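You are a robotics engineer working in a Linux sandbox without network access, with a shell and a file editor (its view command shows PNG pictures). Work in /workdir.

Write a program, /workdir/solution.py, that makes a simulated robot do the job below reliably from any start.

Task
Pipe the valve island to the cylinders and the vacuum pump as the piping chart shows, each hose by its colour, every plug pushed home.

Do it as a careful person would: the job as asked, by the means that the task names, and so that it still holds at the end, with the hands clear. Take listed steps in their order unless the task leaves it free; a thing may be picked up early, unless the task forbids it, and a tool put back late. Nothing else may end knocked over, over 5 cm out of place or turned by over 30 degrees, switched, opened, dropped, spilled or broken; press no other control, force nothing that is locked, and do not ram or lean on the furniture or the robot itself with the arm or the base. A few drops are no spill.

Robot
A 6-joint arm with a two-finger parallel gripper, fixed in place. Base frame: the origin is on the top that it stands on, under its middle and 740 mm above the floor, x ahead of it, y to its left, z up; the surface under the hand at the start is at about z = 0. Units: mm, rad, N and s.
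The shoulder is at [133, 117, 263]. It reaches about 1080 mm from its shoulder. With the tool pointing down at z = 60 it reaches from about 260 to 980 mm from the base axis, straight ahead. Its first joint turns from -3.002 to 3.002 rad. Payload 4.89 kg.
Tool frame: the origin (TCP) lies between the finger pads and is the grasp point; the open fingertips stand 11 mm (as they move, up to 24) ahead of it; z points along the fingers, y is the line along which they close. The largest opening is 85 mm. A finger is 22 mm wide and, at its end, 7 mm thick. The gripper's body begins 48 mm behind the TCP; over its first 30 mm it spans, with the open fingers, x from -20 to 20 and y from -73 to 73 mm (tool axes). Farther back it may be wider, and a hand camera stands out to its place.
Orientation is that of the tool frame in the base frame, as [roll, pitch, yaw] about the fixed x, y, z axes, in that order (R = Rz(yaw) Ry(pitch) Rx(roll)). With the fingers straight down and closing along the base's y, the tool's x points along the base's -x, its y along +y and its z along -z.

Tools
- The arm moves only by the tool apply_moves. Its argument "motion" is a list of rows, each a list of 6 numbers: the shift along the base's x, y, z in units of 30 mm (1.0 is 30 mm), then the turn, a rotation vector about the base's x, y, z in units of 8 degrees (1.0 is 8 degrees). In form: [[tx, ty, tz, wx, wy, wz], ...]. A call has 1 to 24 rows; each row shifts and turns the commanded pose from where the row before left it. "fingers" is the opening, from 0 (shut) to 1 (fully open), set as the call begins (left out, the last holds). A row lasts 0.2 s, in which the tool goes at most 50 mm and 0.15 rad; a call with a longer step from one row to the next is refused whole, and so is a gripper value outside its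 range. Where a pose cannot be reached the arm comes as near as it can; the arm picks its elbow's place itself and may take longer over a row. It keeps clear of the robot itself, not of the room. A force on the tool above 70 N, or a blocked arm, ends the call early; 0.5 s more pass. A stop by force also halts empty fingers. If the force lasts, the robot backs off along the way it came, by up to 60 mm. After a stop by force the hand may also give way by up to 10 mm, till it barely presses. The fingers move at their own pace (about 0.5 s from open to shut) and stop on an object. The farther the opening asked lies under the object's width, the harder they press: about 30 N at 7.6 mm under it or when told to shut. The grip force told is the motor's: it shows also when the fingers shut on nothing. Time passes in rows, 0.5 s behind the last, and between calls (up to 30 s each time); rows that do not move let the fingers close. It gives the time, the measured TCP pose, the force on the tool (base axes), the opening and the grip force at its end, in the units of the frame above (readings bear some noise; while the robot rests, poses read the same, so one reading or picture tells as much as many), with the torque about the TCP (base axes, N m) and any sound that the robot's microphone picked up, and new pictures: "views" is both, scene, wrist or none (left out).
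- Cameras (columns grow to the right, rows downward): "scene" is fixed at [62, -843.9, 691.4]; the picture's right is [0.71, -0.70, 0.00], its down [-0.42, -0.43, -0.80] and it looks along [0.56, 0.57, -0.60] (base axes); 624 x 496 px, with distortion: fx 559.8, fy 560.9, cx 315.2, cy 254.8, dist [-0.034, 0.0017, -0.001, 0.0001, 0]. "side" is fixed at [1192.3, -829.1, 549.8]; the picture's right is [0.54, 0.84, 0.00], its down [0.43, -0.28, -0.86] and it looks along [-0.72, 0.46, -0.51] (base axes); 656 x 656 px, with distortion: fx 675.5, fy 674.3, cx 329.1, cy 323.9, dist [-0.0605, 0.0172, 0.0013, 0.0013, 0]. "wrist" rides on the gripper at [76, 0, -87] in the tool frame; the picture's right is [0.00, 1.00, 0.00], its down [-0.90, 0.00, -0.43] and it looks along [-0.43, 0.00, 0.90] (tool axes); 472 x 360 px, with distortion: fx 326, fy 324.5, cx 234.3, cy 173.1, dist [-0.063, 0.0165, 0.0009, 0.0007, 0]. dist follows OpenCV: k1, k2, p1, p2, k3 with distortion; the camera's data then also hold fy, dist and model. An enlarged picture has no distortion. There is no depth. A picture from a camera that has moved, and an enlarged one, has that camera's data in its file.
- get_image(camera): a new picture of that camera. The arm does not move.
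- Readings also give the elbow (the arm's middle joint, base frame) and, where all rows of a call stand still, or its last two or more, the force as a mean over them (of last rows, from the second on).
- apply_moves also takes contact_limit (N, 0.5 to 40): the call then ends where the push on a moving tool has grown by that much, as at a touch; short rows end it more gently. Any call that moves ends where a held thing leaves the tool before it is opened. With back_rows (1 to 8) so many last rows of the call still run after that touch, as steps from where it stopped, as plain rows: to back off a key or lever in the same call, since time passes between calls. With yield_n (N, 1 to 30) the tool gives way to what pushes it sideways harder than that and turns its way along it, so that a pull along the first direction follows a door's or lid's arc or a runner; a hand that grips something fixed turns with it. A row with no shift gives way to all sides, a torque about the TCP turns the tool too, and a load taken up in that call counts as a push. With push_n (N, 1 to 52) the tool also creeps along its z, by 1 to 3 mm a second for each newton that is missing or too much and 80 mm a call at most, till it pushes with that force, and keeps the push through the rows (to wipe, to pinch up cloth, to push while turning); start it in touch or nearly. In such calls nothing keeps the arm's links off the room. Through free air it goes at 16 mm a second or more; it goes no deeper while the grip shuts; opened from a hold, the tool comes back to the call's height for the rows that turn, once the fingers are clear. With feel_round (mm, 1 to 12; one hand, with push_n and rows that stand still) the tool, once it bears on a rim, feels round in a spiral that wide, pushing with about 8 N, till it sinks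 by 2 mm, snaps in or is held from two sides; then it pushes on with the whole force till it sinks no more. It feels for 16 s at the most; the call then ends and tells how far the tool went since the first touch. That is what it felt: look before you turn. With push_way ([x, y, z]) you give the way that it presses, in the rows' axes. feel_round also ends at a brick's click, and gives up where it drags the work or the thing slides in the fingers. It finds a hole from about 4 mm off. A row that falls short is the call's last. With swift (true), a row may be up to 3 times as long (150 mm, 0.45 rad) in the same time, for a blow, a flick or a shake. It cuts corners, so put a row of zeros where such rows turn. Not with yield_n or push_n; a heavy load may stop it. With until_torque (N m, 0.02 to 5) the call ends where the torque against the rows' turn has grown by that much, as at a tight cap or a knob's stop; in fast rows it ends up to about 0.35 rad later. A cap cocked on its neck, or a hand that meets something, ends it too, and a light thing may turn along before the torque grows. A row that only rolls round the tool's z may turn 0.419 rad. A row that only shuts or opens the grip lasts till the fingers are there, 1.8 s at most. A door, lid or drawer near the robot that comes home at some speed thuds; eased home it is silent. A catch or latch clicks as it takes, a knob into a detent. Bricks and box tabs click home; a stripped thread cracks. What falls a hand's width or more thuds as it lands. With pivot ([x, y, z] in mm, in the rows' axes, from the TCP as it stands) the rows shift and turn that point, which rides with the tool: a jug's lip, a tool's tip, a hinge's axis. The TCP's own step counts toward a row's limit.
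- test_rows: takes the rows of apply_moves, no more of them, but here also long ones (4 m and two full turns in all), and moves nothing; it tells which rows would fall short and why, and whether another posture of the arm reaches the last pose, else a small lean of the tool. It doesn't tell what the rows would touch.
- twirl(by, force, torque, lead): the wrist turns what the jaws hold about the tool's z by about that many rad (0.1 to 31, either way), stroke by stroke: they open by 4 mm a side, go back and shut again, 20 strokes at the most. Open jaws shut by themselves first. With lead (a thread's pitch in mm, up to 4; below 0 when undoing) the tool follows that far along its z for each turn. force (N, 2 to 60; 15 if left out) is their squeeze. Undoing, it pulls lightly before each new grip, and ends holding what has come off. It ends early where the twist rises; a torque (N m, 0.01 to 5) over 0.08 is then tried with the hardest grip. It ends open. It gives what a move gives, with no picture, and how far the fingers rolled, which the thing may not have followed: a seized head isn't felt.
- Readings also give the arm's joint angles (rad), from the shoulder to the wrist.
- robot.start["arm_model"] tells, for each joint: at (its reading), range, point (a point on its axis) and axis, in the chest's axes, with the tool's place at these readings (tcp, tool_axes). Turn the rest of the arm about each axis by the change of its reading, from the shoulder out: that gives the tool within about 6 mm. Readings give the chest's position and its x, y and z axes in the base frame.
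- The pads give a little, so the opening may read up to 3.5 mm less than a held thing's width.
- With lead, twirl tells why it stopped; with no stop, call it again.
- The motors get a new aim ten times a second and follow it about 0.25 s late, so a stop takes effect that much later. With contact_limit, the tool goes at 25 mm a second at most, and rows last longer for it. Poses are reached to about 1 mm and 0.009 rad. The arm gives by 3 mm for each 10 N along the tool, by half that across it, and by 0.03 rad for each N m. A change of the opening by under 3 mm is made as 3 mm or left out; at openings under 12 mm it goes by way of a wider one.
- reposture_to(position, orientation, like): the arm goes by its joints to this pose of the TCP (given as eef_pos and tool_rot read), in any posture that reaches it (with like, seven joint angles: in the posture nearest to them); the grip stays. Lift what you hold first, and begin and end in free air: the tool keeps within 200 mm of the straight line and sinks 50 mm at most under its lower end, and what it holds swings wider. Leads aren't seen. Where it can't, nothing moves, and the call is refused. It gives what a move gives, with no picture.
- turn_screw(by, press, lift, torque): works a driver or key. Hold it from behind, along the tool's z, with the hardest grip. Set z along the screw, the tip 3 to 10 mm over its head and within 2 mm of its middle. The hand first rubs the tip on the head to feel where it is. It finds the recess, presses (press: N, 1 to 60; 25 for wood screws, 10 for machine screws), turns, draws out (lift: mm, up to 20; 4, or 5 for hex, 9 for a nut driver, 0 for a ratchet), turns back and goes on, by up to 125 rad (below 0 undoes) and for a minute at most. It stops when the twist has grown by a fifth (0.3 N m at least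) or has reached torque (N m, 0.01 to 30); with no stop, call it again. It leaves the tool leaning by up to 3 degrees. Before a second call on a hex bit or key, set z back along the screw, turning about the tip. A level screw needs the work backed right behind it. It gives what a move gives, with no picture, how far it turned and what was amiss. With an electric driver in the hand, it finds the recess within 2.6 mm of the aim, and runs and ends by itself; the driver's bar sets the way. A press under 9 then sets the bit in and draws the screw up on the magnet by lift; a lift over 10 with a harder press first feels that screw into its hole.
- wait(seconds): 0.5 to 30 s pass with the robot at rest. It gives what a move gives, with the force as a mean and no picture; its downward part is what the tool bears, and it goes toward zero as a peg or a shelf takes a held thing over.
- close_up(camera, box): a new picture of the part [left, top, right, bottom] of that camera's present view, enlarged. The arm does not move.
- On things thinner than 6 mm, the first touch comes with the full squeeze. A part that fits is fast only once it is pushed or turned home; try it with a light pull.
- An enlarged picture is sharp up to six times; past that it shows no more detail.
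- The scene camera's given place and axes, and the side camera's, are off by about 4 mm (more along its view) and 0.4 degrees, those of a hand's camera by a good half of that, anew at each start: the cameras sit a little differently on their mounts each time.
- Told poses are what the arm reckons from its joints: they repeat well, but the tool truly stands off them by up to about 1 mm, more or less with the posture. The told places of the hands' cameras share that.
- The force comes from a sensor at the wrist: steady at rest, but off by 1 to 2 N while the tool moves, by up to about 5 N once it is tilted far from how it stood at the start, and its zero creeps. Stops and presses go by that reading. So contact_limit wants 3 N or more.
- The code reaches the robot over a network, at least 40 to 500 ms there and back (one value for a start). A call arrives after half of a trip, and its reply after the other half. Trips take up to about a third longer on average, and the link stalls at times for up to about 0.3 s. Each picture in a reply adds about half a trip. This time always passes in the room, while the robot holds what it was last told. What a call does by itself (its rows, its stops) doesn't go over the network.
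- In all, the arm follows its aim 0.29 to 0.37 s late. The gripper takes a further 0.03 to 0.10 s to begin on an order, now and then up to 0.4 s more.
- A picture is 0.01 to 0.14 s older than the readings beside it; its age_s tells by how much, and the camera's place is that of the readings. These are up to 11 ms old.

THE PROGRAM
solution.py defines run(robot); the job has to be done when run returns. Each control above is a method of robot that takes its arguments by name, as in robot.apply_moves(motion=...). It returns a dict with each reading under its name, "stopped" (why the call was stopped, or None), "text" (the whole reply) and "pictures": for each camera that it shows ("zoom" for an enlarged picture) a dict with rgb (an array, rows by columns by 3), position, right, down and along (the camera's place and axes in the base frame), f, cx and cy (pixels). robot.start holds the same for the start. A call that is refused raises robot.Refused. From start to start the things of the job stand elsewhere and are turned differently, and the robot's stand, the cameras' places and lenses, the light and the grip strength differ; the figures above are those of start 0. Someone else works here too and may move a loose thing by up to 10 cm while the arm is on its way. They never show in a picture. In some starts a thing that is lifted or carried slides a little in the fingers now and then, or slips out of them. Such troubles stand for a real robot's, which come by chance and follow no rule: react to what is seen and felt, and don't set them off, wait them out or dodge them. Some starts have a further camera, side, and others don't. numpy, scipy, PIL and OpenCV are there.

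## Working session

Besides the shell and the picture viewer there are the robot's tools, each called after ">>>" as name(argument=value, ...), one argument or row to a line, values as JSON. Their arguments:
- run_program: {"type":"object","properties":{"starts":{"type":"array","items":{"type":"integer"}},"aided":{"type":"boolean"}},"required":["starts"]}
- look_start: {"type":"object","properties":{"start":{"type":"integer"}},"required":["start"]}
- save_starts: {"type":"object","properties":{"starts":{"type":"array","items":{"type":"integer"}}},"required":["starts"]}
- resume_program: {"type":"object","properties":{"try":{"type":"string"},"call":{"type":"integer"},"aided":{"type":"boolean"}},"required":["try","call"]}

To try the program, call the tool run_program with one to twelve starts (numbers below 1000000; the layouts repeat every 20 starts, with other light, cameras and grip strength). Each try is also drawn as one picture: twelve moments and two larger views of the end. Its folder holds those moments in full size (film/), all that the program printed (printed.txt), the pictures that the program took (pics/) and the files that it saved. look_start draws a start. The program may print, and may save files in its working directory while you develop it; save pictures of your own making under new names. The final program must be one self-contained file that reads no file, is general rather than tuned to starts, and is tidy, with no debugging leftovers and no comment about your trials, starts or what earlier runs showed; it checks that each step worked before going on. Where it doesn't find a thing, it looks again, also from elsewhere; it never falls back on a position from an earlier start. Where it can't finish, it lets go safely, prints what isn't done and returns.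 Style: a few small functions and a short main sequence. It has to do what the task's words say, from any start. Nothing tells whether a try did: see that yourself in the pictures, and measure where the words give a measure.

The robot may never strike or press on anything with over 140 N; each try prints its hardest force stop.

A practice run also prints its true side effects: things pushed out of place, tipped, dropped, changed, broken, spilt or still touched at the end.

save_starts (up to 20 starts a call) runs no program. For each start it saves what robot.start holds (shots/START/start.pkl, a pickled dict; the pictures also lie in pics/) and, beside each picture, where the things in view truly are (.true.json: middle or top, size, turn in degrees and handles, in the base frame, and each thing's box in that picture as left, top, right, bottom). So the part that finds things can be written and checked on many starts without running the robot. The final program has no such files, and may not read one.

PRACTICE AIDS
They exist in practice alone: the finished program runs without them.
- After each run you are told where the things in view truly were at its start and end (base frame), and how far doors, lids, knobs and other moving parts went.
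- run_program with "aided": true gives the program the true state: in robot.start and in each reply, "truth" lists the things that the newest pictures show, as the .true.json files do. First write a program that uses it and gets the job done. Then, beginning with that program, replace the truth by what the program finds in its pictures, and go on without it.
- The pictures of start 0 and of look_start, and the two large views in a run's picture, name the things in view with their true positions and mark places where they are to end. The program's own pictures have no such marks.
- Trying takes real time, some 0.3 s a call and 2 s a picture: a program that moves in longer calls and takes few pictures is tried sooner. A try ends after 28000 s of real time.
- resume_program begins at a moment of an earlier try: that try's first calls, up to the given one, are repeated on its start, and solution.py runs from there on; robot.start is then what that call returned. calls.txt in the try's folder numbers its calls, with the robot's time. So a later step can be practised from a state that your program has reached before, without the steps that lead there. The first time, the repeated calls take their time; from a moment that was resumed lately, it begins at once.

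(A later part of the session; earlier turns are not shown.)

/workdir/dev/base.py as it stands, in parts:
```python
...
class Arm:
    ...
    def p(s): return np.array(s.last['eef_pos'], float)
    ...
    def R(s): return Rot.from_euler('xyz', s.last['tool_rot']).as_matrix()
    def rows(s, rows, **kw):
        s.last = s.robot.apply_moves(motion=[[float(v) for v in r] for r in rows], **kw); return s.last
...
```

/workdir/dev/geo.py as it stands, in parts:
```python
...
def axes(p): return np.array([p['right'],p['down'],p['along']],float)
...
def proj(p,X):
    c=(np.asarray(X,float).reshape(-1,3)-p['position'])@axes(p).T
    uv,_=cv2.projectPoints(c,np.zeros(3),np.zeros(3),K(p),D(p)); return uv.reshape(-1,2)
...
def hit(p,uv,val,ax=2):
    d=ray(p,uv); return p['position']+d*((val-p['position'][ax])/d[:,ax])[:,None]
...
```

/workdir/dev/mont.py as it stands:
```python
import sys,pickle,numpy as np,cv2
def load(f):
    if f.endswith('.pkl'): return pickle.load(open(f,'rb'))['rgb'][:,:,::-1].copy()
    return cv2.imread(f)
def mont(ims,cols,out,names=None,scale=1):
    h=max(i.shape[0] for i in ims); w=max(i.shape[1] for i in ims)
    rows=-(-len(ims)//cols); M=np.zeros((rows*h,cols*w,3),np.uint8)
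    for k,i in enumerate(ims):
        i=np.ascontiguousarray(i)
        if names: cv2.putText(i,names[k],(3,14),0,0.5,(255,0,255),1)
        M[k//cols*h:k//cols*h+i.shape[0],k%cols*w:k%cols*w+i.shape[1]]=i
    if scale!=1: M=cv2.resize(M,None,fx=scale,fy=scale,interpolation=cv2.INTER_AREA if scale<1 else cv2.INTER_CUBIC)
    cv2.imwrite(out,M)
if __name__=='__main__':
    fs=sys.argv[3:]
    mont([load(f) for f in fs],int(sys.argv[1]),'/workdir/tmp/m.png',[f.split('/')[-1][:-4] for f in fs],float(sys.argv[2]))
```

```bash
cd /workdir/runs; cd $(ls -t | head -1); pwd; cat log.txt; python3 ../../dev/mont.py 3 0.6 hand*.pkl
```

```text
/workdir/runs/004_start1
table [682.8, -298.1, 25.5] -0.521 F [-0.6, 0.1, 1.6] w 38.8 stopped in row 1: the force on the tool changed by as much as was asked; the commanded pose now lies on the row's line, as far along as the tool got {'stopped in row 1': "the force on the tool changed by as much as was asked; the commanded pose now lies on the row's line, as far along as the tool got"}
down [682.9, -298.1, 26.4] -0.527 F [0.3, -0.4, 0.1] w 38.8  
grip [683.5, -297.7, 26.9] -0.527 F [0.2, -0.7, 0.4] w 18.8  {'mean force': [-0.11, -0.41, 0.63]}
pre2 [549.6, -233.0, 68.8] -0.524 F [0.5, -1.0, 0.0] w 18.8  
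[([549.0, -221.0, 52.0], 0.0, 90), ([735.0, -280.0, 10.0], -41.0, 90)]
in [550.1, -229.7, 68.7] -0.524 F [0.4, -0.8, 0.4] w 18.8  
in [549.8, -226.8, 68.4] -0.524 F [0.7, -0.3, 0.0] w 18.8  
in [549.8, -225.4, 67.8] -0.516 F [2.6, -4.8, -3.7] w 18.8  
in [549.9, -224.3, 67.8] -0.511 F [2.8, -10.4, -4.8] w 18.8  
in [550.0, -219.9, 67.7] -0.513 F [2.7, -7.3, -5.0] w 18.8  
in [550.0, -218.8, 67.9] -0.508 F [1.8, -11.4, -6.3] w 18.8  
in [550.0, -218.2, 68.0] -0.501 F [1.9, -17.1, -7.5] w 18.8  
in [550.1, -215.4, 68.2] -0.501 F [1.3, -18.0, -7.0] w 18.8  
in [550.1, -213.8, 68.1] -0.499 F [0.3, -22.1, -8.5] w 18.8  {'heard': 'snap'}
in [550.1, -213.6, 68.3] -0.492 F [0.4, -30.4, -10.5] w 18.8  
in [550.1, -213.5, 68.5] -0.487 F [0.4, -37.5, -9.7] w 18.8  
in [550.4, -212.8, 69.0] -0.479 F [-1.7, -46.3, -12.0] w 18.8  
[([550.0, -202.0, 51.0], 0.0, 87), ([734.0, -280.0, 10.0], -46.0, 90)]
back [550.4, -213.1, 68.5] -0.496 F [2.5, -25.0, -8.3] w 18.8  
open [550.1, -213.1, 68.3] -0.497 F [0.3, -0.4, 0.3] w 29.5  {'mean force': [0.4, -0.72, 0.15]}
[([550.0, -202.0, 50.0], 0.0, 90), ([734.0, -280.0, 10.0], -46.0, 90)]
table [516.5, -278.6, 25.3] -0.52 F [0.2, -0.4, 1.1] w 38.5 stopped in row 1: the force on the tool changed by as much as was asked; the commanded pose now lies on the row's line, as far along as the tool got {'stopped in row 1': "the force on the tool changed by as much as was asked; the commanded pose now lies on the row's line, as far along as the tool got"}
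down [517.0, -278.1, 26.7] -0.527 F [0.5, -0.8, -0.3] w 38.5  
grip [517.1, -278.2, 26.8] -0.529 F [0.9, -1.2, 0.2] w 18.8  {'mean force': [0.78, -0.71, 0.06]}
pre2 [595.6, -232.7, 68.5] -0.524 F [0.2, -0.5, 0.4] w 18.8  
[([595.0, -220.0, 51.0], 0.0, 90), ([676.0, -254.0, 10.0], -21.0, 90)]
in [595.8, -229.3, 69.2] -0.523 F [0.4, -0.1, -0.2] w 18.8  
in [595.8, -226.6, 68.5] -0.523 F [0.5, -0.9, 0.1] w 18.8  
in [595.4, -225.1, 67.9] -0.518 F [-0.9, -4.4, -2.1] w 18.8  
in [595.6, -223.2, 68.4] -0.513 F [-3.0, -7.6, -3.5] w 18.8  
in [595.4, -219.9, 68.1] -0.513 F [-1.0, -7.2, -5.1] w 18.8  
in [595.4, -218.7, 68.3] -0.508 F [-1.1, -11.9, -5.7] w 18.8  
in [595.3, -217.6, 68.4] -0.503 F [-2.7, -17.4, -6.4] w 18.8  
in [595.4, -214.8, 68.4] -0.506 F [-1.3, -12.0, -5.8] w 18.8  {'heard': 'snap'}
in [595.3, -213.4, 68.3] -0.504 F [-2.1, -19.5, -6.9] w 18.8  
in [595.3, -213.3, 68.5] -0.497 F [-3.7, -29.3, -9.0] w 18.8  
in [595.3, -213.2, 68.7] -0.492 F [-3.4, -36.5, -8.5] w 18.8  
in [595.3, -213.0, 68.8] -0.485 F [-2.9, -43.9, -10.1] w 18.8  
[([595.0, -202.0, 51.0], 0.0, 88), ([678.0, -254.0, 10.0], -19.0, 90)]
back [595.3, -213.2, 68.4] -0.499 F [-2.1, -23.6, -7.0] w 18.8  
open [595.3, -213.3, 68.3] -0.501 F [1.0, 0.0, 0.5] w 29.5  {'mean force': [0.8, -0.32, 0.31]}
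[([595.0, -202.0, 50.0], 0.0, 89), ([678.0, -254.0, 10.0], -19.0, 90)]
table [390.4, -260.9, 25.4] -0.525 F [0.3, -0.4, 2.5] w 38.5 stopped in row 1: the force on the tool changed by as much as was asked; the commanded pose now lies on the row's line, as far along as the tool got {'stopped in row 1': "the force on the tool changed by as much as was asked; the commanded pose now lies on the row's line, as far along as the tool got"}
down [390.6, -260.9, 26.3] -0.524 F [0.8, -0.6, 0.7] w 38.5  
grip [390.7, -261.1, 26.6] -0.524 F [1.5, -0.6, 1.8] w 18.8  {'mean force': [1.22, -0.53, 1.57]}
pre2 [460.0, -233.1, 71.5] -0.527 F [0.8, 0.2, 0.1] w 18.8  
[([313.0, -242.0, 10.0], 21.0, 90), ([460.0, -222.0, 54.0], -1.0, 90)]
in [459.8, -230.1, 71.4] -0.527 F [0.4, -0.6, -0.4] w 18.8  
in [459.8, -226.8, 71.5] -0.527 F [0.6, -0.8, 0.3] w 18.8  
in [459.9, -225.8, 71.6] -0.522 F [-0.1, -4.7, -0.4] w 18.8  
in [459.9, -225.7, 72.0] -0.513 F [0.5, -12.3, -2.2] w 18.8  
in [460.0, -225.5, 72.3] -0.501 F [-0.8, -21.5, -4.9] w 18.8  
in [460.1, -225.3, 72.6] -0.494 F [-0.6, -28.1, -4.5] w 18.8  
in [460.1, -225.1, 73.2] -0.485 F [-1.1, -34.6, -6.6] w 18.8  
in [460.1, -224.9, 73.6] -0.475 F [-1.1, -42.3, -8.3] w 18.8  
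[([312.0, -242.0, 10.0], 24.0, 90), ([460.0, -215.0, 56.0], 0.0, 87)]
back [460.1, -225.3, 72.9] -0.498 F [0.9, -23.0, -4.9] w 18.8  
open [460.1, -225.3, 72.9] -0.499 F [0.4, 0.1, 0.6] w 29.5  {'mean force': [0.36, -0.23, 0.46]}
[([317.0, -240.0, 10.0], 24.0, 90), ([456.0, -215.0, 10.0], 0.0, 90)]
table [820.9, -267.6, 25.4] -0.525 F [0.6, -0.1, 2.3] w 38.8 stopped in row 1: the force on the tool changed by as much as was asked; the commanded pose now lies on the row's line, as far along as the tool got {'stopped in row 1': "the force on the tool changed by as much as was asked; the commanded pose now lies on the row's line, as far along as the tool got"}
down [820.2, -268.0, 26.8] -0.525 F [0.7, -0.2, 0.8] w 38.5  
grip [820.4, -267.7, 27.0] -0.518 F [0.9, -0.4, 0.5] w 18.8  {'mean force': [0.8, -0.32, 0.7]}
pre2 [875.8, -231.7, 68.9] -0.522 F [0.6, -0.3, -0.4] w 18.8  
[([876.0, -219.0, 51.0], 0.0, 90), ([917.0, -225.0, 10.0], 12.0, 90)]
in [876.3, -229.4, 68.5] -0.522 F [0.8, -0.9, 0.6] w 18.8  
in [875.8, -226.6, 68.3] -0.52 F [0.4, -1.3, -0.3] w 18.8  
in [875.8, -226.5, 68.6] -0.515 F [0.7, -8.7, -0.6] w 18.8  
in [875.8, -226.6, 68.9] -0.508 F [2.0, -14.6, -2.0] w 18.8  
in [875.6, -226.5, 69.2] -0.501 F [3.5, -21.0, -3.5] w 18.8  
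in [875.6, -226.4, 69.4] -0.492 F [3.3, -28.7, -5.5] w 18.8  
in [875.5, -226.3, 69.6] -0.489 F [3.7, -34.6, -4.8] w 18.8  
in [875.5, -226.3, 69.8] -0.484 F [2.9, -39.4, -5.2] w 18.8  
in [875.4, -226.1, 70.1] -0.476 F [3.5, -47.3, -6.4] w 18.8  
[([875.0, -215.0, 52.0], -1.0, 87), ([920.0, -221.0, 10.0], 11.0, 90)]
back [875.6, -226.4, 69.6] -0.49 F [1.7, -30.7, -5.1] w 18.8  
open [875.5, -226.6, 69.7] -0.492 F [0.5, -0.2, 0.2] w 29.5  {'mean force': [0.54, -0.18, 0.21]}
[([874.0, -217.0, 10.0], -7.0, 90), ([917.0, -220.0, 10.0], 10.0, 90)]
```

View /workdir/tmp/m.png

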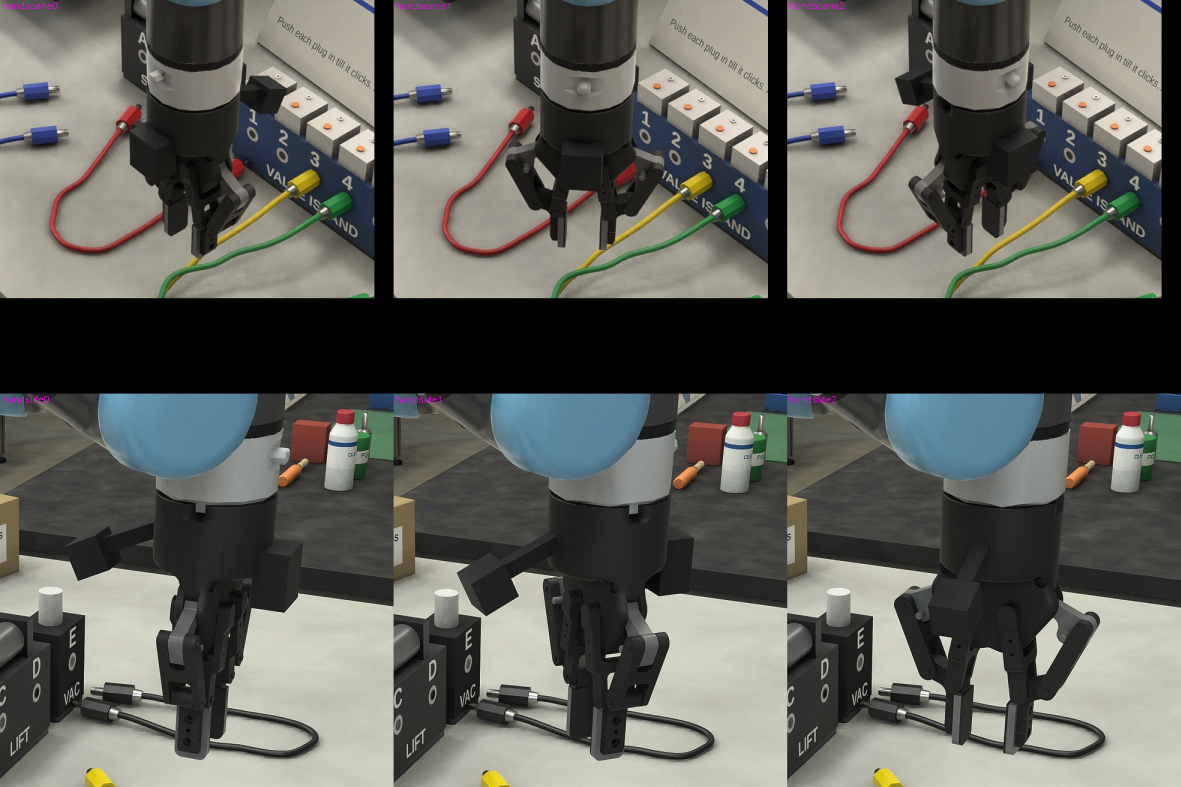

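```bash
cd /workdir
cat > dev/row.py <<'EOF'
import sys; sys.path.append('/workdir/dev')
from geo import *
def find_row(p):
    rgb=cv2.GaussianBlur(p['rgb'],(0,0),1).astype(np.float32)
    blue=(rgb[...,2]-rgb[...,0])/(rgb.sum(2)+30)
    v=rgb.mean(2)/np.percentile(rgb.mean(2),90)
    isl=(blue>0.08)&(v<0.5); dark=(v<0.42)&~isl; light=v>0.55
    maps=[cv2.GaussianBlur(m.astype(np.float32),(0,0),1.5) for m in (isl,dark,light)]
    face=lambda a,b:[(x,0,z) for x in np.linspace(a+6,b-6,int((b-a)/25)+1) for z in (10,35,80)]
    pts=[face(-120,120),face(-310,-150)+face(145,285)+face(300,360),[(x,-25,0) for x in range(-300,360,40)]+[(x,20,107) for x in range(-90,91,45)]]
    def score(G):
        s=0
        for m,P in zip(maps,pts):
            P=np.array(P,float); c,sn=np.cos(G[:,2:]),np.sin(G[:,2:])
            W=np.stack([G[:,:1]+c*P[:,0]-sn*P[:,1],G[:,1:2]+sn*P[:,0]+c*P[:,1],0*c+P[:,2]],-1)
            C=(W-p['position'])@axes(p).T; n=C[...,:2]/C[...,2:]; r2=(n**2).sum(-1,keepdims=True); n=n*(1+p['dist'][0]*r2)
            u=np.clip(n[...,0]*p['f']+p['cx']+.5,0,m.shape[1]-1).astype(int); w=np.clip(n[...,1]*p['fy']+p['cy']+.5,0,m.shape[0]-1).astype(int)
            s=s+m[w,u].mean(1)
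        return s/3
    d=cv2.GaussianBlur(isl.astype(np.float32),(0,0),9); w,u=np.unravel_index(d.argmax(),d.shape)
    g=np.r_[hit(p,[u,w],45)[0,:2],0]
    for sp,n in (((120,120,np.pi),(17,17,72)),((20,20,.1),(11,11,11)),((5,5,.02),(11,11,11))):
        G=g+np.stack(np.meshgrid(*[np.linspace(-a,a,k) for a,k in zip(sp,n)]),-1).reshape(-1,3)
        s=score(G); g=G[s.argmax()]
    return g,s.max()
if __name__=='__main__':
    out={}
    for s in range(20):
        d=pickle.load(open(f'/workdir/shots/{s}/start.pkl','rb'))
        r=[find_row(d['pictures'][c]) for c in ('scene','side')]
        print(s,*['%.0f %.0f %.1f (%.2f) |'%(g[0],g[1],np.degrees(g[2]),q) for g,q in r])
        out[s]=max(r,key=lambda x:x[1])[0]
    pickle.dump(out,open('/workdir/dev/rows.pkl','wb'))
EOF
python3 dev/row.py
```

```text
0 556 -181 1.2 (0.86) | 551 -189 0.0 (0.92) |
1 560 -185 -0.0 (0.84) | 531 -198 -0.5 (0.87) |
2 455 -294 0.2 (0.85) | 457 -284 0.7 (0.83) |
3 565 -274 0.2 (0.87) | 531 -292 0.4 (0.92) |
4 508 -235 0.2 (0.89) | 498 -238 0.5 (0.88) |
5 503 -230 0.2 (0.75) | 503 -240 0.0 (0.84) |
6 -97 316 142.4 (0.55) | 421 -298 0.2 (0.85) |
7 542 -185 0.7 (0.79) | 552 -192 0.7 (0.88) |
8 568 -188 -0.5 (0.88) | 533 -192 0.7 (0.91) |
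9 607 -244 0.7 (0.88) | 602 -236 0.0 (0.93) |
10 556 -135 0.5 (0.82) | 3597 -272 -134.6 (0.51) |
11 497 -183 1.2 (0.87) | 504 -186 0.0 (0.87) |
12 2593 -357 -6.9 (0.63) | 493 -231 0.7 (0.88) |
13 549 -181 -0.5 (0.83) | 527 -197 -0.0 (0.88) |
14 551 -288 0.9 (0.84) | 561 -290 0.0 (0.85) |
15 566 -158 1.2 (0.87) | 518 -141 -0.4 (0.86) |
16 552 -287 -0.0 (0.88) | 562 -292 0.0 (0.87) |
17 498 -285 0.5 (0.82) | 498 -278 0.5 (0.87) |
18 479 -188 0.2 (0.84) | 504 -192 1.2 (0.83) |
19 586 -302 0.5 (0.86) | 612 -293 0.7 (0.86) |
```

```bash
cd /workdir && cat > dev/reach.py <<'EOF'
import pickle,numpy as np,json
from scipy.spatial.transform import Rotation as Rot
def tool(yaw,tilt,roll=0):
    return Rot.from_euler('ZYX',[yaw,roll,tilt],degrees=True).as_matrix()@np.array([[0,1,0],[1,0,0],[0,0,-1.]])
def stretch(p,R):
    W=np.array(p)-242*R[:,2]-[60,0,263]
    j1=np.arctan2(W[1],W[0])-np.arcsin(134/np.hypot(*W[:2]))
    n=np.array([-np.sin(j1),np.cos(j1),0]); d=np.cross(R[:,2],n); d/=np.linalg.norm(d)
    return np.linalg.norm(W-134*n-100*d)
if __name__=='__main__':
    print(stretch([859.4,-215.2,99.6],Rot.from_euler('xyz',[-3.14,.349,-1.565]).as_matrix()),np.sqrt(445**2+392**2+2*445*392*np.cos(.822)))
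    for s in (0,1,7):
        m=pickle.load(open(f'shots/{s}/start.pkl','rb'))['arm_model']; P=np.array(m['point']); A=np.array(m['axis']); n=A[1]
        pl=lambda v:v-n*(v@n)
        print(np.linalg.norm(pl(P[3]-P[1])),np.linalg.norm(pl(P[4]-P[3])),(P[5]-P[0])@n,abs((P[6]-P[5])@A[5]),(np.array(m['tcp'])-P[5])@A[6])
    for E in ((930,-290),(930,-240),(880,-290),(880,-190),(850,-290)):
        for tilt in (15,30):
            print(E,tilt,[int(stretch(np.array([E[0],E[1]-24,50])+Rot.from_euler('y',-r,degrees=True).apply([0,0,17.5]),tool(0,tilt,-r))) for r in (0,10,20,30,40)])
    for c,yaw in (((926,-367),-23),((869,-371),-46),((833,-426),7),((869,-362),-17),((830,-360),33),((807,-425),21),((778,-429),-24)):
        print(c,yaw,[[int(stretch([c[0],c[1]-5,27],tool(yaw,t,-r))) for r in (0,10,20)] for t in (30,15,0,-15,-30)])
EOF
python3 dev/reach.py
```

```text
748.66177905768 767.5882325817345
425.0081721846173 392.0158920475337 134.0218 99.97887999999993 242.03961999999999
425.00892185201576 391.98864569846705 133.9944 99.95668000000002 242.07288999999997
425.06534461673886 392.0212603425646 133.96378 99.95876999999999 242.07004
(930, -290) 15 [841, 798, 760, 727, 702]
(930, -290) 30 [869, 830, 794, 762, 737]
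(930, -240) 15 [821, 779, 740, 706, 681]
(930, -240) 30 [847, 807, 770, 738, 713]
(880, -290) 15 [795, 753, 714, 682, 657]
(880, -290) 30 [825, 786, 750, 718, 693]
(880, -190) 15 [757, 713, 674, 640, 615]
(880, -190) 30 [780, 740, 703, 671, 645]
(850, -290) 15 [767, 726, 687, 655, 630]
(850, -290) 30 [798, 760, 724, 693, 667]
(926, -367) -23 [[842, 805, 772], [835, 795, 759], [832, 792, 756], [834, 796, 762], [840, 806, 778]]
(869, -371) -46 [[746, 713, 687], [761, 724, 693], [782, 744, 711], [806, 770, 738], [834, 800, 771]]
(833, -426) 7 [[860, 830, 803], [815, 782, 752], [774, 741, 712], [740, 710, 683], [716, 691, 670]]
(869, -362) -17 [[804, 767, 733], [788, 748, 712], [778, 737, 701], [772, 734, 701], [771, 739, 711]]
(830, -360) 33 [[860, 842, 826], [799, 778, 760], [741, 720, 701], [691, 671, 654], [654, 638, 624]]
(807, -425) 21 [[860, 838, 818], [804, 779, 756], [751, 725, 702], [706, 682, 661], [673, 653, 636]]
(778, -429) -24 [[754, 717, 683], [738, 698, 662], [728, 687, 651], [722, 684, 651], [722, 690, 662]]
```

```bash
cd /workdir
python3 - <<'EOF'
import sys; sys.path.append('/workdir/dev')
from geo import *
from scipy.spatial.transform import Rotation as Rot
from mont import mont
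np.set_printoptions(precision=2,suppress=True)
for s in range(0,20,2):
    d=pickle.load(open(f'shots/{s}/start.pkl','rb')); p=d['pictures']['wrist']; R=Rot.from_euler('xyz',d['tool_rot']).as_matrix()
    g=p['rgb'].mean(2)[250:262].mean(0); e=np.gradient(g)
    print(s,R.T@(p['position']-d['eef_pos']),np.degrees(R.T@p['along']),np.degrees(R.T@p['right']), 100+e[100:140].argmax(), 330+e[330:370].argmin())
ims=[]
for c in ('yellow','black'):
    p=pickle.load(open(f'runs/004_start1/down{c}.pkl','rb'))
    for z in (19,9.5):
        h=p['R'][:,0].copy(); h[2]=0; h/=np.linalg.norm(h); r=np.cross(h,[0,0,1]); o=p['p']+12*h; o[2]=z
        U,V=np.meshgrid(np.arange(-15,15,.1),np.arange(32,-32,-.1))
        uv=proj(p,o+U[...,None]*r+V[...,None]*h).reshape(U.shape+(2,)).astype(np.float32)
        im=cv2.remap(p['rgb'],uv[...,0],uv[...,1],cv2.INTER_CUBIC)[:,:,::-1].copy(); ims.append(im)
mont(ims,4,'tmp/m.png')
EOF
```

```text
0 [ 76.2    1.08 -87.5 ] [-24.6   -0.08  51.75] [-0.04 57.3   0.07] 125 351
2 [ 74.5    0.59 -87.8 ] [-24.61  -0.02  51.74] [-0.06 57.3  -0.01] 123 344
4 [ 75.5    1.32 -87.8 ] [-24.63   0.06  51.74] [ 0.05 57.3  -0.05] 127 343
6 [ 74.9  -0.5 -87.7] [-24.63   0.05  51.73] [ 0.11 57.3  -0.01] 130 355
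8 [ 74.8   -0.72 -87.6 ] [-24.72   0.03  51.69] [-0.09 57.3  -0.08] 122 349
10 [ 74.5   -0.52 -87.7 ] [-24.76  -0.02  51.67] [-0.01 57.3   0.02] 113 344
12 [ 77.     0.12 -87.5 ] [-24.61  -0.05  51.74] [-0.06 57.3   0.03] 130 348
14 [ 77.4   0.7 -88. ] [-24.69  -0.14  51.7 ] [-0.01 57.3   0.15] 123 337
16 [ 75.32  -1.5  -87.75] [-24.61   0.07  51.74] [-0.03 57.3  -0.09] 121 341
18 [ 76.52  -0.89 -88.15] [-24.55  -0.01  51.77] [-0.14 57.3  -0.05] 123 339
```

View /workdir/tmp/m.png

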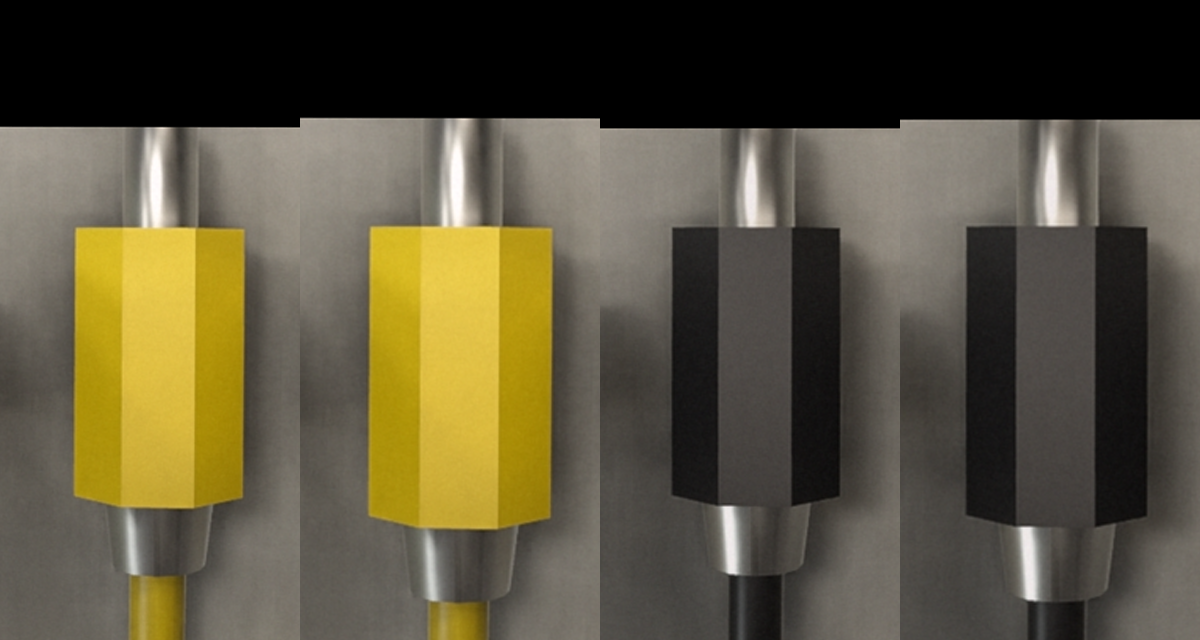

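```bash
cd /workdir
cat > dev/p1_core.py <<'EOF'
"""Pipes the valve island to the cylinders and the vacuum pump.

Lengths are in mm and angles in degrees. Once the row of blocks is found, all
places are in its frame: the origin on the table under port 3, x along the row,
y into the ports and z up.
"""
from collections import namedtuple
from itertools import product

import cv2
import numpy as np
from scipy.optimize import least_squares, minimize
from scipy.spatial.transform import Rotation

# The parts' dimensions.
PORT_X = {'A': -270, 'B': -190, '1': -90, '2': -45, '3': 0, '4': 45, '5': 90,
          'C': 180, 'D': 250, 'E': 330}
PORT_Z = 50.0
BODY_HALF, BODY_RADIUS, STEM, FERRULE = 14.0, 9.0, 13.0, 8.0
HOME_Y = -14.5          # the middle of a plug's body when it is home

UP = np.array([0.0, 0.0, 1.0])
FULL_OPENING = 85.0


class Unfinished(Exception):
    """A step could not be done."""


# ---------------------------------------------------------------- geometry

def turn(yaw=0.0, tilt=0.0, roll=0.0):
    """Tilt about x, then roll about y, then yaw about z."""
    return Rotation.from_euler('ZYX', [yaw, roll, tilt], degrees=True).as_matrix()


def tool_axes(yaw=0.0, tilt=30.0, roll=0.0):
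    """The tool pointing down, camera toward the heading, fingers tilted toward it."""
    return turn(yaw, tilt, roll) @ np.array([[0, 1, 0], [1, 0, 0], [0, 0, -1.0]])


def grid(xs, ys, zs):
    """Points indexed by z, y and x; axes of length one are dropped."""
    z, y, x = np.meshgrid(zs, ys, xs, indexing='ij')
    return np.stack([x, y, z], -1).squeeze().astype(float)


def port_place(port):
    return np.array([PORT_X[port], 0.0, PORT_Z])


class View:
    """A picture and its camera, placed in the given frame."""

    def __init__(self, picture, frame=(0, 0, 0), mount_error=np.zeros(6)):
        self.picture = picture
        self.rgb = np.asarray(picture['rgb'], np.float32)
        axes = np.array([picture['right'], picture['down'], picture['along']], float)
        position = picture['position'] + mount_error[:3] @ axes
        self.position = (position - [frame[0], frame[1], 0]) @ turn(frame[2])
        self.axes = Rotation.from_rotvec(mount_error[3:], degrees=True).as_matrix() @ axes @ turn(frame[2])
        self.focal = np.array([picture['f'], picture.get('fy', picture['f'])])
        self.middle = np.array([picture['cx'], picture['cy']])
        self.dist = np.array(picture.get('dist', np.zeros(5)), float)

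    def project(self, points):
        local = (np.asarray(points) - self.position) @ self.axes.T
        depth = np.maximum(local[..., 2], 1.0)
        x, y = np.clip(local[..., 0] / depth, -2, 2), np.clip(local[..., 1] / depth, -2, 2)
        k1, k2, p1, p2, k3 = self.dist
        r2 = x * x + y * y
        radial = 1 + r2 * (k1 + r2 * (k2 + r2 * k3))
        bent = [x * radial + 2 * p1 * x * y + p2 * (r2 + 2 * x * x),
                y * radial + 2 * p2 * x * y + p1 * (r2 + 2 * y * y)]
        return np.stack(bent, -1) * self.focal + self.middle

    def at_height(self, pixel, z):
        """The point at height z that a pixel shows."""
        bent = (np.asarray(pixel, float) - self.middle) / self.focal
        ray = np.append(cv2.undistortPoints(bent.reshape(1, 1, 2), np.eye(3), self.dist), 1) @ self.axes
        return self.position + ray * (z - self.position[2]) / ray[2]

    def sample(self, points, image=None):
        """The image's values at a two-dimensional array of points; 0 outside of it."""
        pixels = self.project(points).astype(np.float32)
        return cv2.remap(self.rgb if image is None else image, pixels, None, cv2.INTER_LINEAR)


# ---------------------------------------------------------------- the arm

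class Arm:
    """The robot's controls and readings, in the frame of the row."""

    def __init__(self, robot):
        self.robot, self.reply = robot, robot.start
        self.frame, self.mount_error = np.zeros(3), np.zeros(6)
        self.camera = (self.view().position - self.position) @ self.axes

    @property
    def position(self):
        return (np.array(self.reply['eef_pos']) - [*self.frame[:2], 0]) @ turn(self.frame[2])

    @property
    def axes(self):
        return turn(-self.frame[2]) @ Rotation.from_euler('xyz', self.reply['tool_rot']).as_matrix()

    @property
    def force(self):
        return np.array(self.reply['contact_force']) @ turn(self.frame[2])

    @property
    def width(self):
        return self.reply['width']

    def reaches(self, position, axes):
        """Whether a pose leaves the elbow bent and the last joint inside its range."""
        axes = turn(self.frame[2]) @ axes
        wrist = turn(self.frame[2]) @ position + [*self.frame[:2], 0] - 242 * axes[:, 2] - [60, 0, 263]
        swing = np.arctan2(wrist[1], wrist[0]) - np.arcsin(min(1, 134 / np.hypot(*wrist[:2])))
        across = np.array([-np.sin(swing), np.cos(swing), 0])
        link = np.cross(axes[:, 2], across)
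        link /= np.linalg.norm(link)
        stretch = np.linalg.norm(wrist - 134 * across - 100 * link)
        return 140 < stretch < 803 and link @ axes[:, 0] < np.cos(np.radians(15))

    def steps(self, rows, opening=None, **options):
        """Runs rows of shifts and turns (rotation vectors); tells whether none was stopped."""
        rows = np.array(rows, float).reshape(-1, 2, 3) @ turn(self.frame[2]).T / [[30], [8]]
        if opening is not None:
            options['fingers'] = opening / FULL_OPENING
        for first in range(0, len(rows), 24):
            self.reply = self.robot.apply_moves(motion=rows[first:first + 24].reshape(-1, 6).tolist(), **options)
            if self.reply['stopped']:
                return False
        return True

    def go(self, *poses, pace=40.0, **options):
        """Goes in straight lines through poses (position, axes), by at most pace a row."""
        rows, here = [], (self.position, self.axes)
        for pose in poses:
            shift = pose[0] - here[0]
            twist = Rotation.from_matrix(pose[1] @ here[1].T).as_rotvec(degrees=True)
            count = int(max(np.linalg.norm(shift) / pace, np.linalg.norm(twist) / 7.5)) + 1
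            rows += [np.append(shift, twist) / count] * count
            here = pose
        return self.steps(rows + [np.zeros(6)], **options)

    def shift(self, by, **options):
        return self.go((self.position + by, self.axes), **options)

    def travel(self, pose, height=125.0, **options):
        """Goes to a pose by way of a height at which the hand passes over the hoses."""
        over = [(np.maximum(position, [-np.inf, -np.inf, height]), axes)
                for position, axes in ((self.position, self.axes), pose)]
        return self.go(*over, pose, **options)

    def fingers(self, opening, **options):
        return self.steps(np.zeros((2, 6)), opening, **options)

    def view(self):
        """The hand camera's picture of the last move, or a new one."""
        pictures = self.reply.get('pictures') or self.robot.get_image(camera='wrist')['pictures']
        return View(pictures['wrist'], self.frame, self.mount_error)

    def close_up(self, view, points):
        """A new, enlarged picture of the part of a hand camera's view that holds the points."""
        pixels = np.clip(view.project(points).reshape(-1, 2), 0, view.rgb.shape[1::-1])
        box = [int(value) for value in (*pixels.min(0), *pixels.max(0))]
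        return View(self.robot.close_up(camera='wrist', box=box)['pictures']['zoom'], self.frame, self.mount_error)

    def look_at(self, target, distance, yaw=0.0, tilt=30.0):
        """Aims the hand camera at a point, turned as near to yaw as the arm reaches."""
        for roll, swerve in product((0, -10, -20, -30, -40), (0, -15, 15, -30, 30, -45, -60, -80, 60, -100)):
            axes = tool_axes(yaw + swerve, tilt, roll)
            position = target - axes @ (self.camera + distance * np.array([-0.43, 0, 0.903]))
            if self.reaches(position, axes):
                self.travel((position, axes), opening=FULL_OPENING, views='wrist')
                return self.view()
        raise Unfinished('the hand camera cannot be brought to look there')

EOF
cat > dev/p2_row.py <<'EOF'

# ---------------------------------------------------------------- finding the ports

def guess_row(view):
    """The frame (x, y, yaw) at which the blocks' colours best fit a picture, and the fit from 0 to 1."""
    rgb = cv2.GaussianBlur(view.rgb, (0, 0), 1)
    level = rgb.mean(2) / np.percentile(rgb.mean(2), 90)
    navy = ((rgb[..., 2] - rgb[..., 0]) / (rgb.sum(2) + 30) > 0.08) & (level < 0.5)
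    heights = (10, 35, 80)
    expected = [(navy, grid(np.linspace(-114, 114, 9), 0, heights)),
                (~navy & (level < 0.42), grid((-304, -255, -205, -156, 151, 215, 279, 306, 354), 0, heights)),
                (level > 0.55, np.vstack([grid(range(-300, 360, 50), -25, 0), grid(range(-90, 91, 45), 20, 107)]))]
    expected = [(cv2.GaussianBlur(np.float32(mask), (0, 0), 1.5), points.reshape(-1, 3)) for mask, points in expected]

    def best_near(frame, step, yaws):
        shifts = grid(np.arange(-6, 7) * step, np.arange(-6, 7) * step, 0).reshape(-1, 1, 3) + [*frame[:2], 0]
        fits = np.array([np.mean([view.sample(shifts + points @ turn(frame[2] + yaw).T, mask).mean(1)
                                  for mask, points in expected], 0) for yaw in yaws])
        i, j = np.unravel_index(fits.argmax(), fits.shape)
        return np.append(shifts[j, 0, :2], frame[2] + yaws[i]), fits[i, j]

    density = cv2.GaussianBlur(np.float32(navy), (0, 0), 8)
    guesses = [(np.zeros(3), 0.0)]
    for row, column in np.argwhere((density == cv2.dilate(density, np.ones((41, 41)))) & (density > 0.2))[:40]:
        frame = view.at_height((column, row), PORT_Z) * [1, 1, 0]
        if np.linalg.norm(frame) < 1100:
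            for step, yaws in ((15, range(-180, 180, 5)), (4, range(-5, 6)), (1, np.linspace(-1, 1, 7))):
                frame, fit = best_near(frame, step, yaws)
            guesses.append((frame, fit))
    return max(guesses, key=lambda guess: guess[1])


def ring_match(view, port, span):
    """Places on the face within span of a port, and how well a port's ring fits at each."""
    steps = np.arange(-span - 12, span + 12.1, 0.5)
    face = port_place(port) + grid(steps, 0, steps)
    radius = np.hypot(*np.mgrid[-24:25, -24:25]) / 2
    ring = cv2.GaussianBlur(np.float32((radius > 4.9) & (radius < 8.5)), (0, 0), 1.2)
    match = cv2.matchTemplate(view.sample(face).min(2), ring, cv2.TM_CCOEFF_NORMED)
    seen = cv2.erode(view.sample(face, np.ones(view.rgb.shape[:2], np.float32)), np.ones((41, 41)))
    return face[24:-24, 24:-24], match * (seen[24:-24, 24:-24] > 0.99)


def find_ring(view, port, span=8):
    """The pixel at the middle of a port's ring, or None."""
    places, match = ring_match(view, port, span)
    if match.max() < 0.7:
        return None
    weights = np.maximum(match - 0.9 * match.max(), 0)
    return view.project(np.tensordot(weights, places, 2) / weights.sum())


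def centre_on_rings(arm, view):
    """Shifts the frame onto the pattern of rings; tells whether the picture shows that pattern."""
    matches = {port: ring_match(view, port, 60) for port in 'B12345C'}
    votes = sum(cv2.dilate(np.maximum(match - 0.5, 0), np.ones((13, 13))) for _, match in matches.values())
    votes = cv2.GaussianBlur(votes, (0, 0), 3)
    place = matches['3'][0].reshape(-1, 3)[votes.argmax()]
    arm.frame[:2] += (turn(arm.frame[2]) @ view.at_height(view.project(place), PORT_Z))[:2]
    return votes.max() > 1.0


def calibrate(arm, pictures):
    """Fits the row's frame and the hand camera's mount error to the rings; tells whether they agree."""
    for span in (12, 5):
        views = [View(picture, arm.frame, arm.mount_error) for picture in pictures]
        rings = [{port: find_ring(view, port, span) for port in PORT_X} for view in views]
        rings = [{port: pixel for port, pixel in found.items() if pixel is not None} for found in rings]
        if min(map(len, rings)) < 3:
            return False

        def misfit(values):
            views = [View(picture, values[:3], values[3:]) for picture in pictures]
            errors = [(view.project(port_place(port)) - pixel) / 0.4
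                      for view, found in zip(views, rings) for port, pixel in found.items()]
            return np.concatenate(errors + [values[3:6] / 2.5, values[6:] / 0.3])

        fit = least_squares(misfit, np.append(arm.frame, arm.mount_error), loss='soft_l1')
        arm.frame, arm.mount_error = fit.x[:3], fit.x[3:]
    return np.median(abs(fit.fun)) < 2


def room_views(arm):
    """Views in the base frame: those of the fixed cameras, then the hand camera's from around the base."""
    for camera in ('scene', 'side'):
        if camera in arm.robot.start['pictures']:
            yield View(arm.robot.start['pictures'][camera])
    for bearing in (-35, -60, -10, 15, 40):
        arm.frame = np.zeros(3)
        arm.travel((turn(bearing) @ [620, 0, 420], tool_axes(tilt=45)), height=350, views='both')
        yield from (View(picture) for picture in arm.reply['pictures'].values())


def find_ports(arm):
    """Sets the arm's frame to the row of ports."""
    for view in room_views(arm):
        frame, fit = guess_row(view)
        if fit < 0.65:
            continue
        arm.frame, arm.mount_error = frame, np.zeros(6)
        arm.travel(([0, -170, 350], tool_axes()), height=350)
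        first = arm.look_at(port_place('3'), 300, tilt=60)
        if centre_on_rings(arm, first) and calibrate(arm, [first.picture]):
            others = [arm.look_at(port_place('3') - [0, before, 0], distance, yaw, tilt) for before, distance, yaw, tilt
                      in ((40, 200, 35, 50), (70, 160, 0, 30), (40, 200, -45, 55))]
            if calibrate(arm, [view.picture for view in [first] + others]):
                return
    raise Unfinished('the ports were not found')

EOF
cat > dev/debug.py <<'EOF'


# ---- development wrapper
import pickle, time, traceback
def log(*a):
    with open('log.txt', 'a') as f: print(*a, file=f)
np.set_printoptions(precision=1, suppress=True, linewidth=200)
class Spy:
    def __init__(s, robot):
        s._r = robot; s.start = robot.start; s.Refused = robot.Refused; s.n = 0; s.arm = None; s.truth = robot.start.get('truth')
    def __getattr__(s, name):
        def call(**kw):
            r = getattr(s._r, name)(**kw); s.n += 1
            who = [f.name for f in traceback.extract_stack()[:-1] if f.name not in ('steps', 'go', 'travel', 'shift', 'view', '<listcomp>', '<genexpr>')][-2:]
            if r.get('truth'): s.truth = r['truth']
            if 'eef_pos' in r:
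                p = (np.array(r['eef_pos']) - [*s.arm.frame[:2], 0]) @ turn(s.arm.frame[2])
                log('  #%d' % s.n, '/'.join(who), r['time'], p, 'F', r['contact_force'], 'w', r['width'], (r['stopped'] or '')[:70], r.get('heard', ''))
            for c, pic in (r.get('pictures') or {}).items():
                d = dict(pic); d['rgb'] = cv2.imencode('.png', d['rgb'])[1]
                rr = r if 'eef_pos' in r else s.arm.reply
                pickle.dump(dict(pic=d, frame=s.arm.frame.copy(), mount=s.arm.mount_error.copy(), who=who, truth=r.get('truth'), reply={k: rr[k] for k in ('eef_pos', 'tool_rot', 'width', 'contact_force')}), open('v%03d_%s.pkl' % (s.n, c), 'wb'))
            return r
        return call
_init = Arm.__init__
def _spy_init(self, robot):
    robot.arm = self; _init(self, robot)
Arm.__init__ = _spy_init
def _short(x):
    if isinstance(x, (Arm, View)): return '.'
    if isinstance(x, np.ndarray) and x.size > 6: return '[..]'
    if isinstance(x, (float, np.floating)): return '%.2f' % x
    if isinstance(x, (tuple, list)): return '(' + ' '.join(_short(v) for v in x[:12]) + ')'
    if isinstance(x, dict): return '{..}' if 'rgb' in x else '{' + ' '.join('%s:%s' % (k, _short(v)) for k, v in x.items()) + '}'
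    return str(x)[:80]
def _trace(name):
    f = globals().get(name)
    if f is None: return
    def g(*a, **k):
        try: r = f(*a, **k)
        except Exception as e:
            log(name, _short(a), 'RAISED', repr(e)); raise
        log(name, _short(a), '->', _short(r))
        if name == 'calibrate': log('   frame', np.round(a[0].frame, 2).tolist(), 'mount', np.round(a[0].mount_error, 2).tolist())
        return r
    globals()[name] = g
for _n in 'guess_row centre_on_rings calibrate read_chart find_plugs plan_grip plan_drag pick_up plug_in_hand push_home insert drag_clear lay_down seated connect'.split(): _trace(_n)
_run = run
def run(robot):
    t = time.process_time()
    _run(Spy(robot)); log('cpu', time.process_time() - t)
EOF
cat > dev/aided.py <<'EOF'

def true_plugs(arm, colour):
    T = arm.robot.truth
    T = T['things'] if isinstance(T, dict) else T
    out = []
    hose = [t for t in T if t['name'] == colour + ' air hose']
    for t in T:
        if t['name'] == colour + ' hose plug':
            yaw = (t['yaw'] + 90) % 180 - 90
            c = (np.array(t['centre']) - [*arm.frame[:2], 0]) @ turn(arm.frame[2]) - turn(yaw) @ [0, 2.5, 0]
            if c[2] < 30: out.append((c, yaw, t['tilt']))
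    return sorted(out, key=lambda p: p[0][0])

def run(robot):
    arm = Arm(robot)
    find_ports(arm)
    arm.look_at(np.array([-20, 130, 150.]), 330, tilt=65)
    for colour, port in (('red', 'B'), ('red', '1'), ('green', '4'), ('green', 'C'), ('blue', 'A'), ('blue', '2'), ('yellow', '3'), ('yellow', 'D'), ('black', '5'), ('black', 'E')):
      for attempt in range(2):
        log('==', colour, port)
        x = dict(blue=-280, red=-130, green=20, yellow=160, black=300)[colour]
        arm.look_at(np.array([x, -170, 0.]), 330)
        found = true_plugs(arm, colour)
        if not found: continue
        c, yaw, _ = found[0]
        arm.look_at(c, 200, yaw)
        found = true_plugs(arm, colour)
        if not found: continue
        c, yaw, _ = found[0]; log(found)
        for roll, tilt in product((0, -8, -15), (30, 20, 10)):
            axes = tool_axes(yaw, tilt, roll); t = np.radians(tilt)
            g = c * [1, 1, 0] + 9 * UP + turn(yaw, 0, roll) @ [0, 9.5 - 23 * np.sin(t) - 11 * np.cos(t), 23 * np.cos(t) + 11 * np.sin(t) - 7.5 + 21 * np.tan(np.radians(-roll))]
            if arm.reaches(g, axes) and arm.reaches(g + 100 * UP, axes): break
        else: continue
        log('tilt', tilt, 'roll', roll)
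        arm.travel((g + 22 * UP, axes), height=100, opening=28)
        arm.go((g, axes), contact_limit=6)
        arm.fingers(0)
        if not 17 < arm.width < 20.5:
            arm.view(); arm.fingers(28); arm.shift(30 * UP); continue
        held = (c * [1, 1, 0] + 9 * UP - arm.position) @ arm.axes; held[1] = 0
        for roll in (0, -10, -20, -30, -40):
            axes = tool_axes(0, 30, roll)
            pre = port_place(port) + [0, -70, 15] - axes @ held
            if arm.reaches(pre, axes) and arm.reaches(pre + 45 * UP, axes): break
        arm.travel((pre, axes), pace=25, views='wrist')
        v = arm.view()
        px = find_ring(v, port); log('ring', None if px is None else v.at_height(px, PORT_Z), 'roll', roll)
        arm.close_up(v, arm.position + arm.axes @ held + grid((-14, 14), (-30, 36), 0))
        if arm.width < 15: continue
        axes = tool_axes(0, tilt, roll)
        home = port_place(port) + [0, HOME_Y, 0] - axes @ held
        arm.go((home - [0, 19, 0], axes), pace=15)
        arm.go((home - [0, 3, 0], axes), contact_limit=15)
        log('depth', (arm.position - home))
        if (arm.position - home)[1] > -10.5:
            arm.shift([0, 16, 0], pace=2, contact_limit=22)
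            log('depth', (arm.position - home))
            arm.go((arm.position + arm.force * 0.35, arm.axes))
            if port == 'E':
                for k in range(8): arm.shift([0, -2, 0])
                arm.shift([0, 16, 0], pace=2, contact_limit=22)
            arm.fingers(28)
            arm.shift(-45 * arm.axes[:, 2])
            arm.look_at(port_place(port) + [0, -30, 0], 200)
            break
        arm.shift([0, -80, 0]); arm.shift([0, 0, -38], contact_limit=5); arm.fingers(28); arm.shift(30 * UP)
EOF
cat dev/p1_core.py dev/p2_row.py dev/aided.py dev/debug.py > solution.py
python3 - <<'EOF'
import pickle,time,sys
sys.path.insert(0,'/workdir')
from solution import *
t=time.time()
for s in range(20):
    d=pickle.load(open(f'/workdir/shots/{s}/start.pkl','rb'))
    print(s,*[(f,round(float(q),2)) for f,q in [guess_row(View(d['pictures'][c])) for c in ('scene','side','wrist')]])
print(time.time()-t)
class R: start=d
a=Arm(Spy(R)) if 0 else None
EOF
```

```text
0 (array([ 556.8, -182.6,    1.3]), 0.87) (array([ 547.5, -188.4,    0. ]), 0.9) (array([0., 0., 0.]), 0.0)
1 (array([ 557.8, -184.9,   -0.3]), 0.84) (array([ 543.9, -197.6,    0. ]), 0.9) (array([ 545.5, -147.4, -179.3]), 0.55)
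2 (array([ 451.6, -294.3,    0.3]), 0.86) (array([ 455.7, -286.8,    0.7]), 0.84) (array([ 561.3, -241.9,   96.7]), 0.44)
3 (array([ 563.8, -273.3,   -0.7]), 0.87) (array([ 535.5, -291.5,    0.3]), 0.91) (array([ 482.8, -410.3, -110. ]), 0.41)
4 (array([ 506.7, -234.8,    0. ]), 0.89) (array([ 491. , -238.9,    0.3]), 0.89) (array([ 675.9, -308.8,  -36. ]), 0.48)
5 (array([ 503.7, -227.8,    0.7]), 0.75) (array([ 500.7, -240.3,    0. ]), 0.83) (array([ 500.1, -237.5,    0. ]), 0.65)
6 (array([ 399.9, -282.1,    0.3]), 0.86) (array([ 421.3, -299.3,    0. ]), 0.85) (array([ 109. , -426.9,   20.7]), 0.47)
7 (array([ 551.6, -185.3,    0.7]), 0.79) (array([ 549.1, -191.7,    0.3]), 0.89) (array([ 534.1, -255.5,  -47.3]), 0.5)
8 (array([ 566.4, -188.3,   -0.7]), 0.88) (array([ 540.2, -190.4,    0.7]), 0.92) (array([ 589. , -154.3,  -17.7]), 0.5)
9 (array([ 605.5, -244.1,    0.3]), 0.87) (array([ 601.2, -235.8,    0.3]), 0.93) (array([ 731.8, -172.4, -180.3]), 0.38)
10 (array([ 558. , -135.1,    0. ]), 0.82) (array([ 537.9, -141.4,    0.3]), 0.79) (array([ 610.8, -102.4,   -2. ]), 0.4)
11 (array([ 493.9, -182.2,    0.3]), 0.88) (array([ 499.7, -185.8,    0. ]), 0.87) (array([ 444.8, -175.2,    0. ]), 0.57)
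12 (array([ 498.4, -223.6,    0. ]), 0.84) (array([ 493.6, -231.1,    0.7]), 0.89) (array([ 635.3, -189.6, -180.7]), 0.38)
13 (array([ 545. , -192.6,    0.3]), 0.85) (array([ 523.2, -195.1,   -0.7]), 0.88) (array([ 625.5, -140.4, -171.7]), 0.38)
14 (array([ 551.7, -288.4,    1. ]), 0.84) (array([ 556. , -290.2,   -0.3]), 0.85) (array([ 429.4, -409. , -104. ]), 0.43)
15 (array([ 564.7, -156.3,    0.7]), 0.86) (array([ 538.6, -140.7,    0. ]), 0.87) (array([ 529.3, -143.6,    0. ]), 0.55)
16 (array([ 556.7, -287.8,    0. ]), 0.88) (array([ 560.8, -291.3,    0. ]), 0.89) (array([ 638. , -248. , -181.7]), 0.47)
17 (array([ 495.9, -284.5,    0.3]), 0.83) (array([ 501.9, -277.8,   -0.7]), 0.87) (array([ 387.5, -361.9, -103. ]), 0.52)
18 (array([ 489.2, -187.5,    0.7]), 0.84) (array([ 502.6, -195.6,    0. ]), 0.83) (array([ 496.3, -192.4,    0.7]), 0.53)
19 (array([ 584.8, -302.9,    0.7]), 0.87) (array([ 611. , -293.7,    0. ]), 0.86) (array([ 605.2, -281.6,    0.3]), 0.6)
17.588732957839966
```

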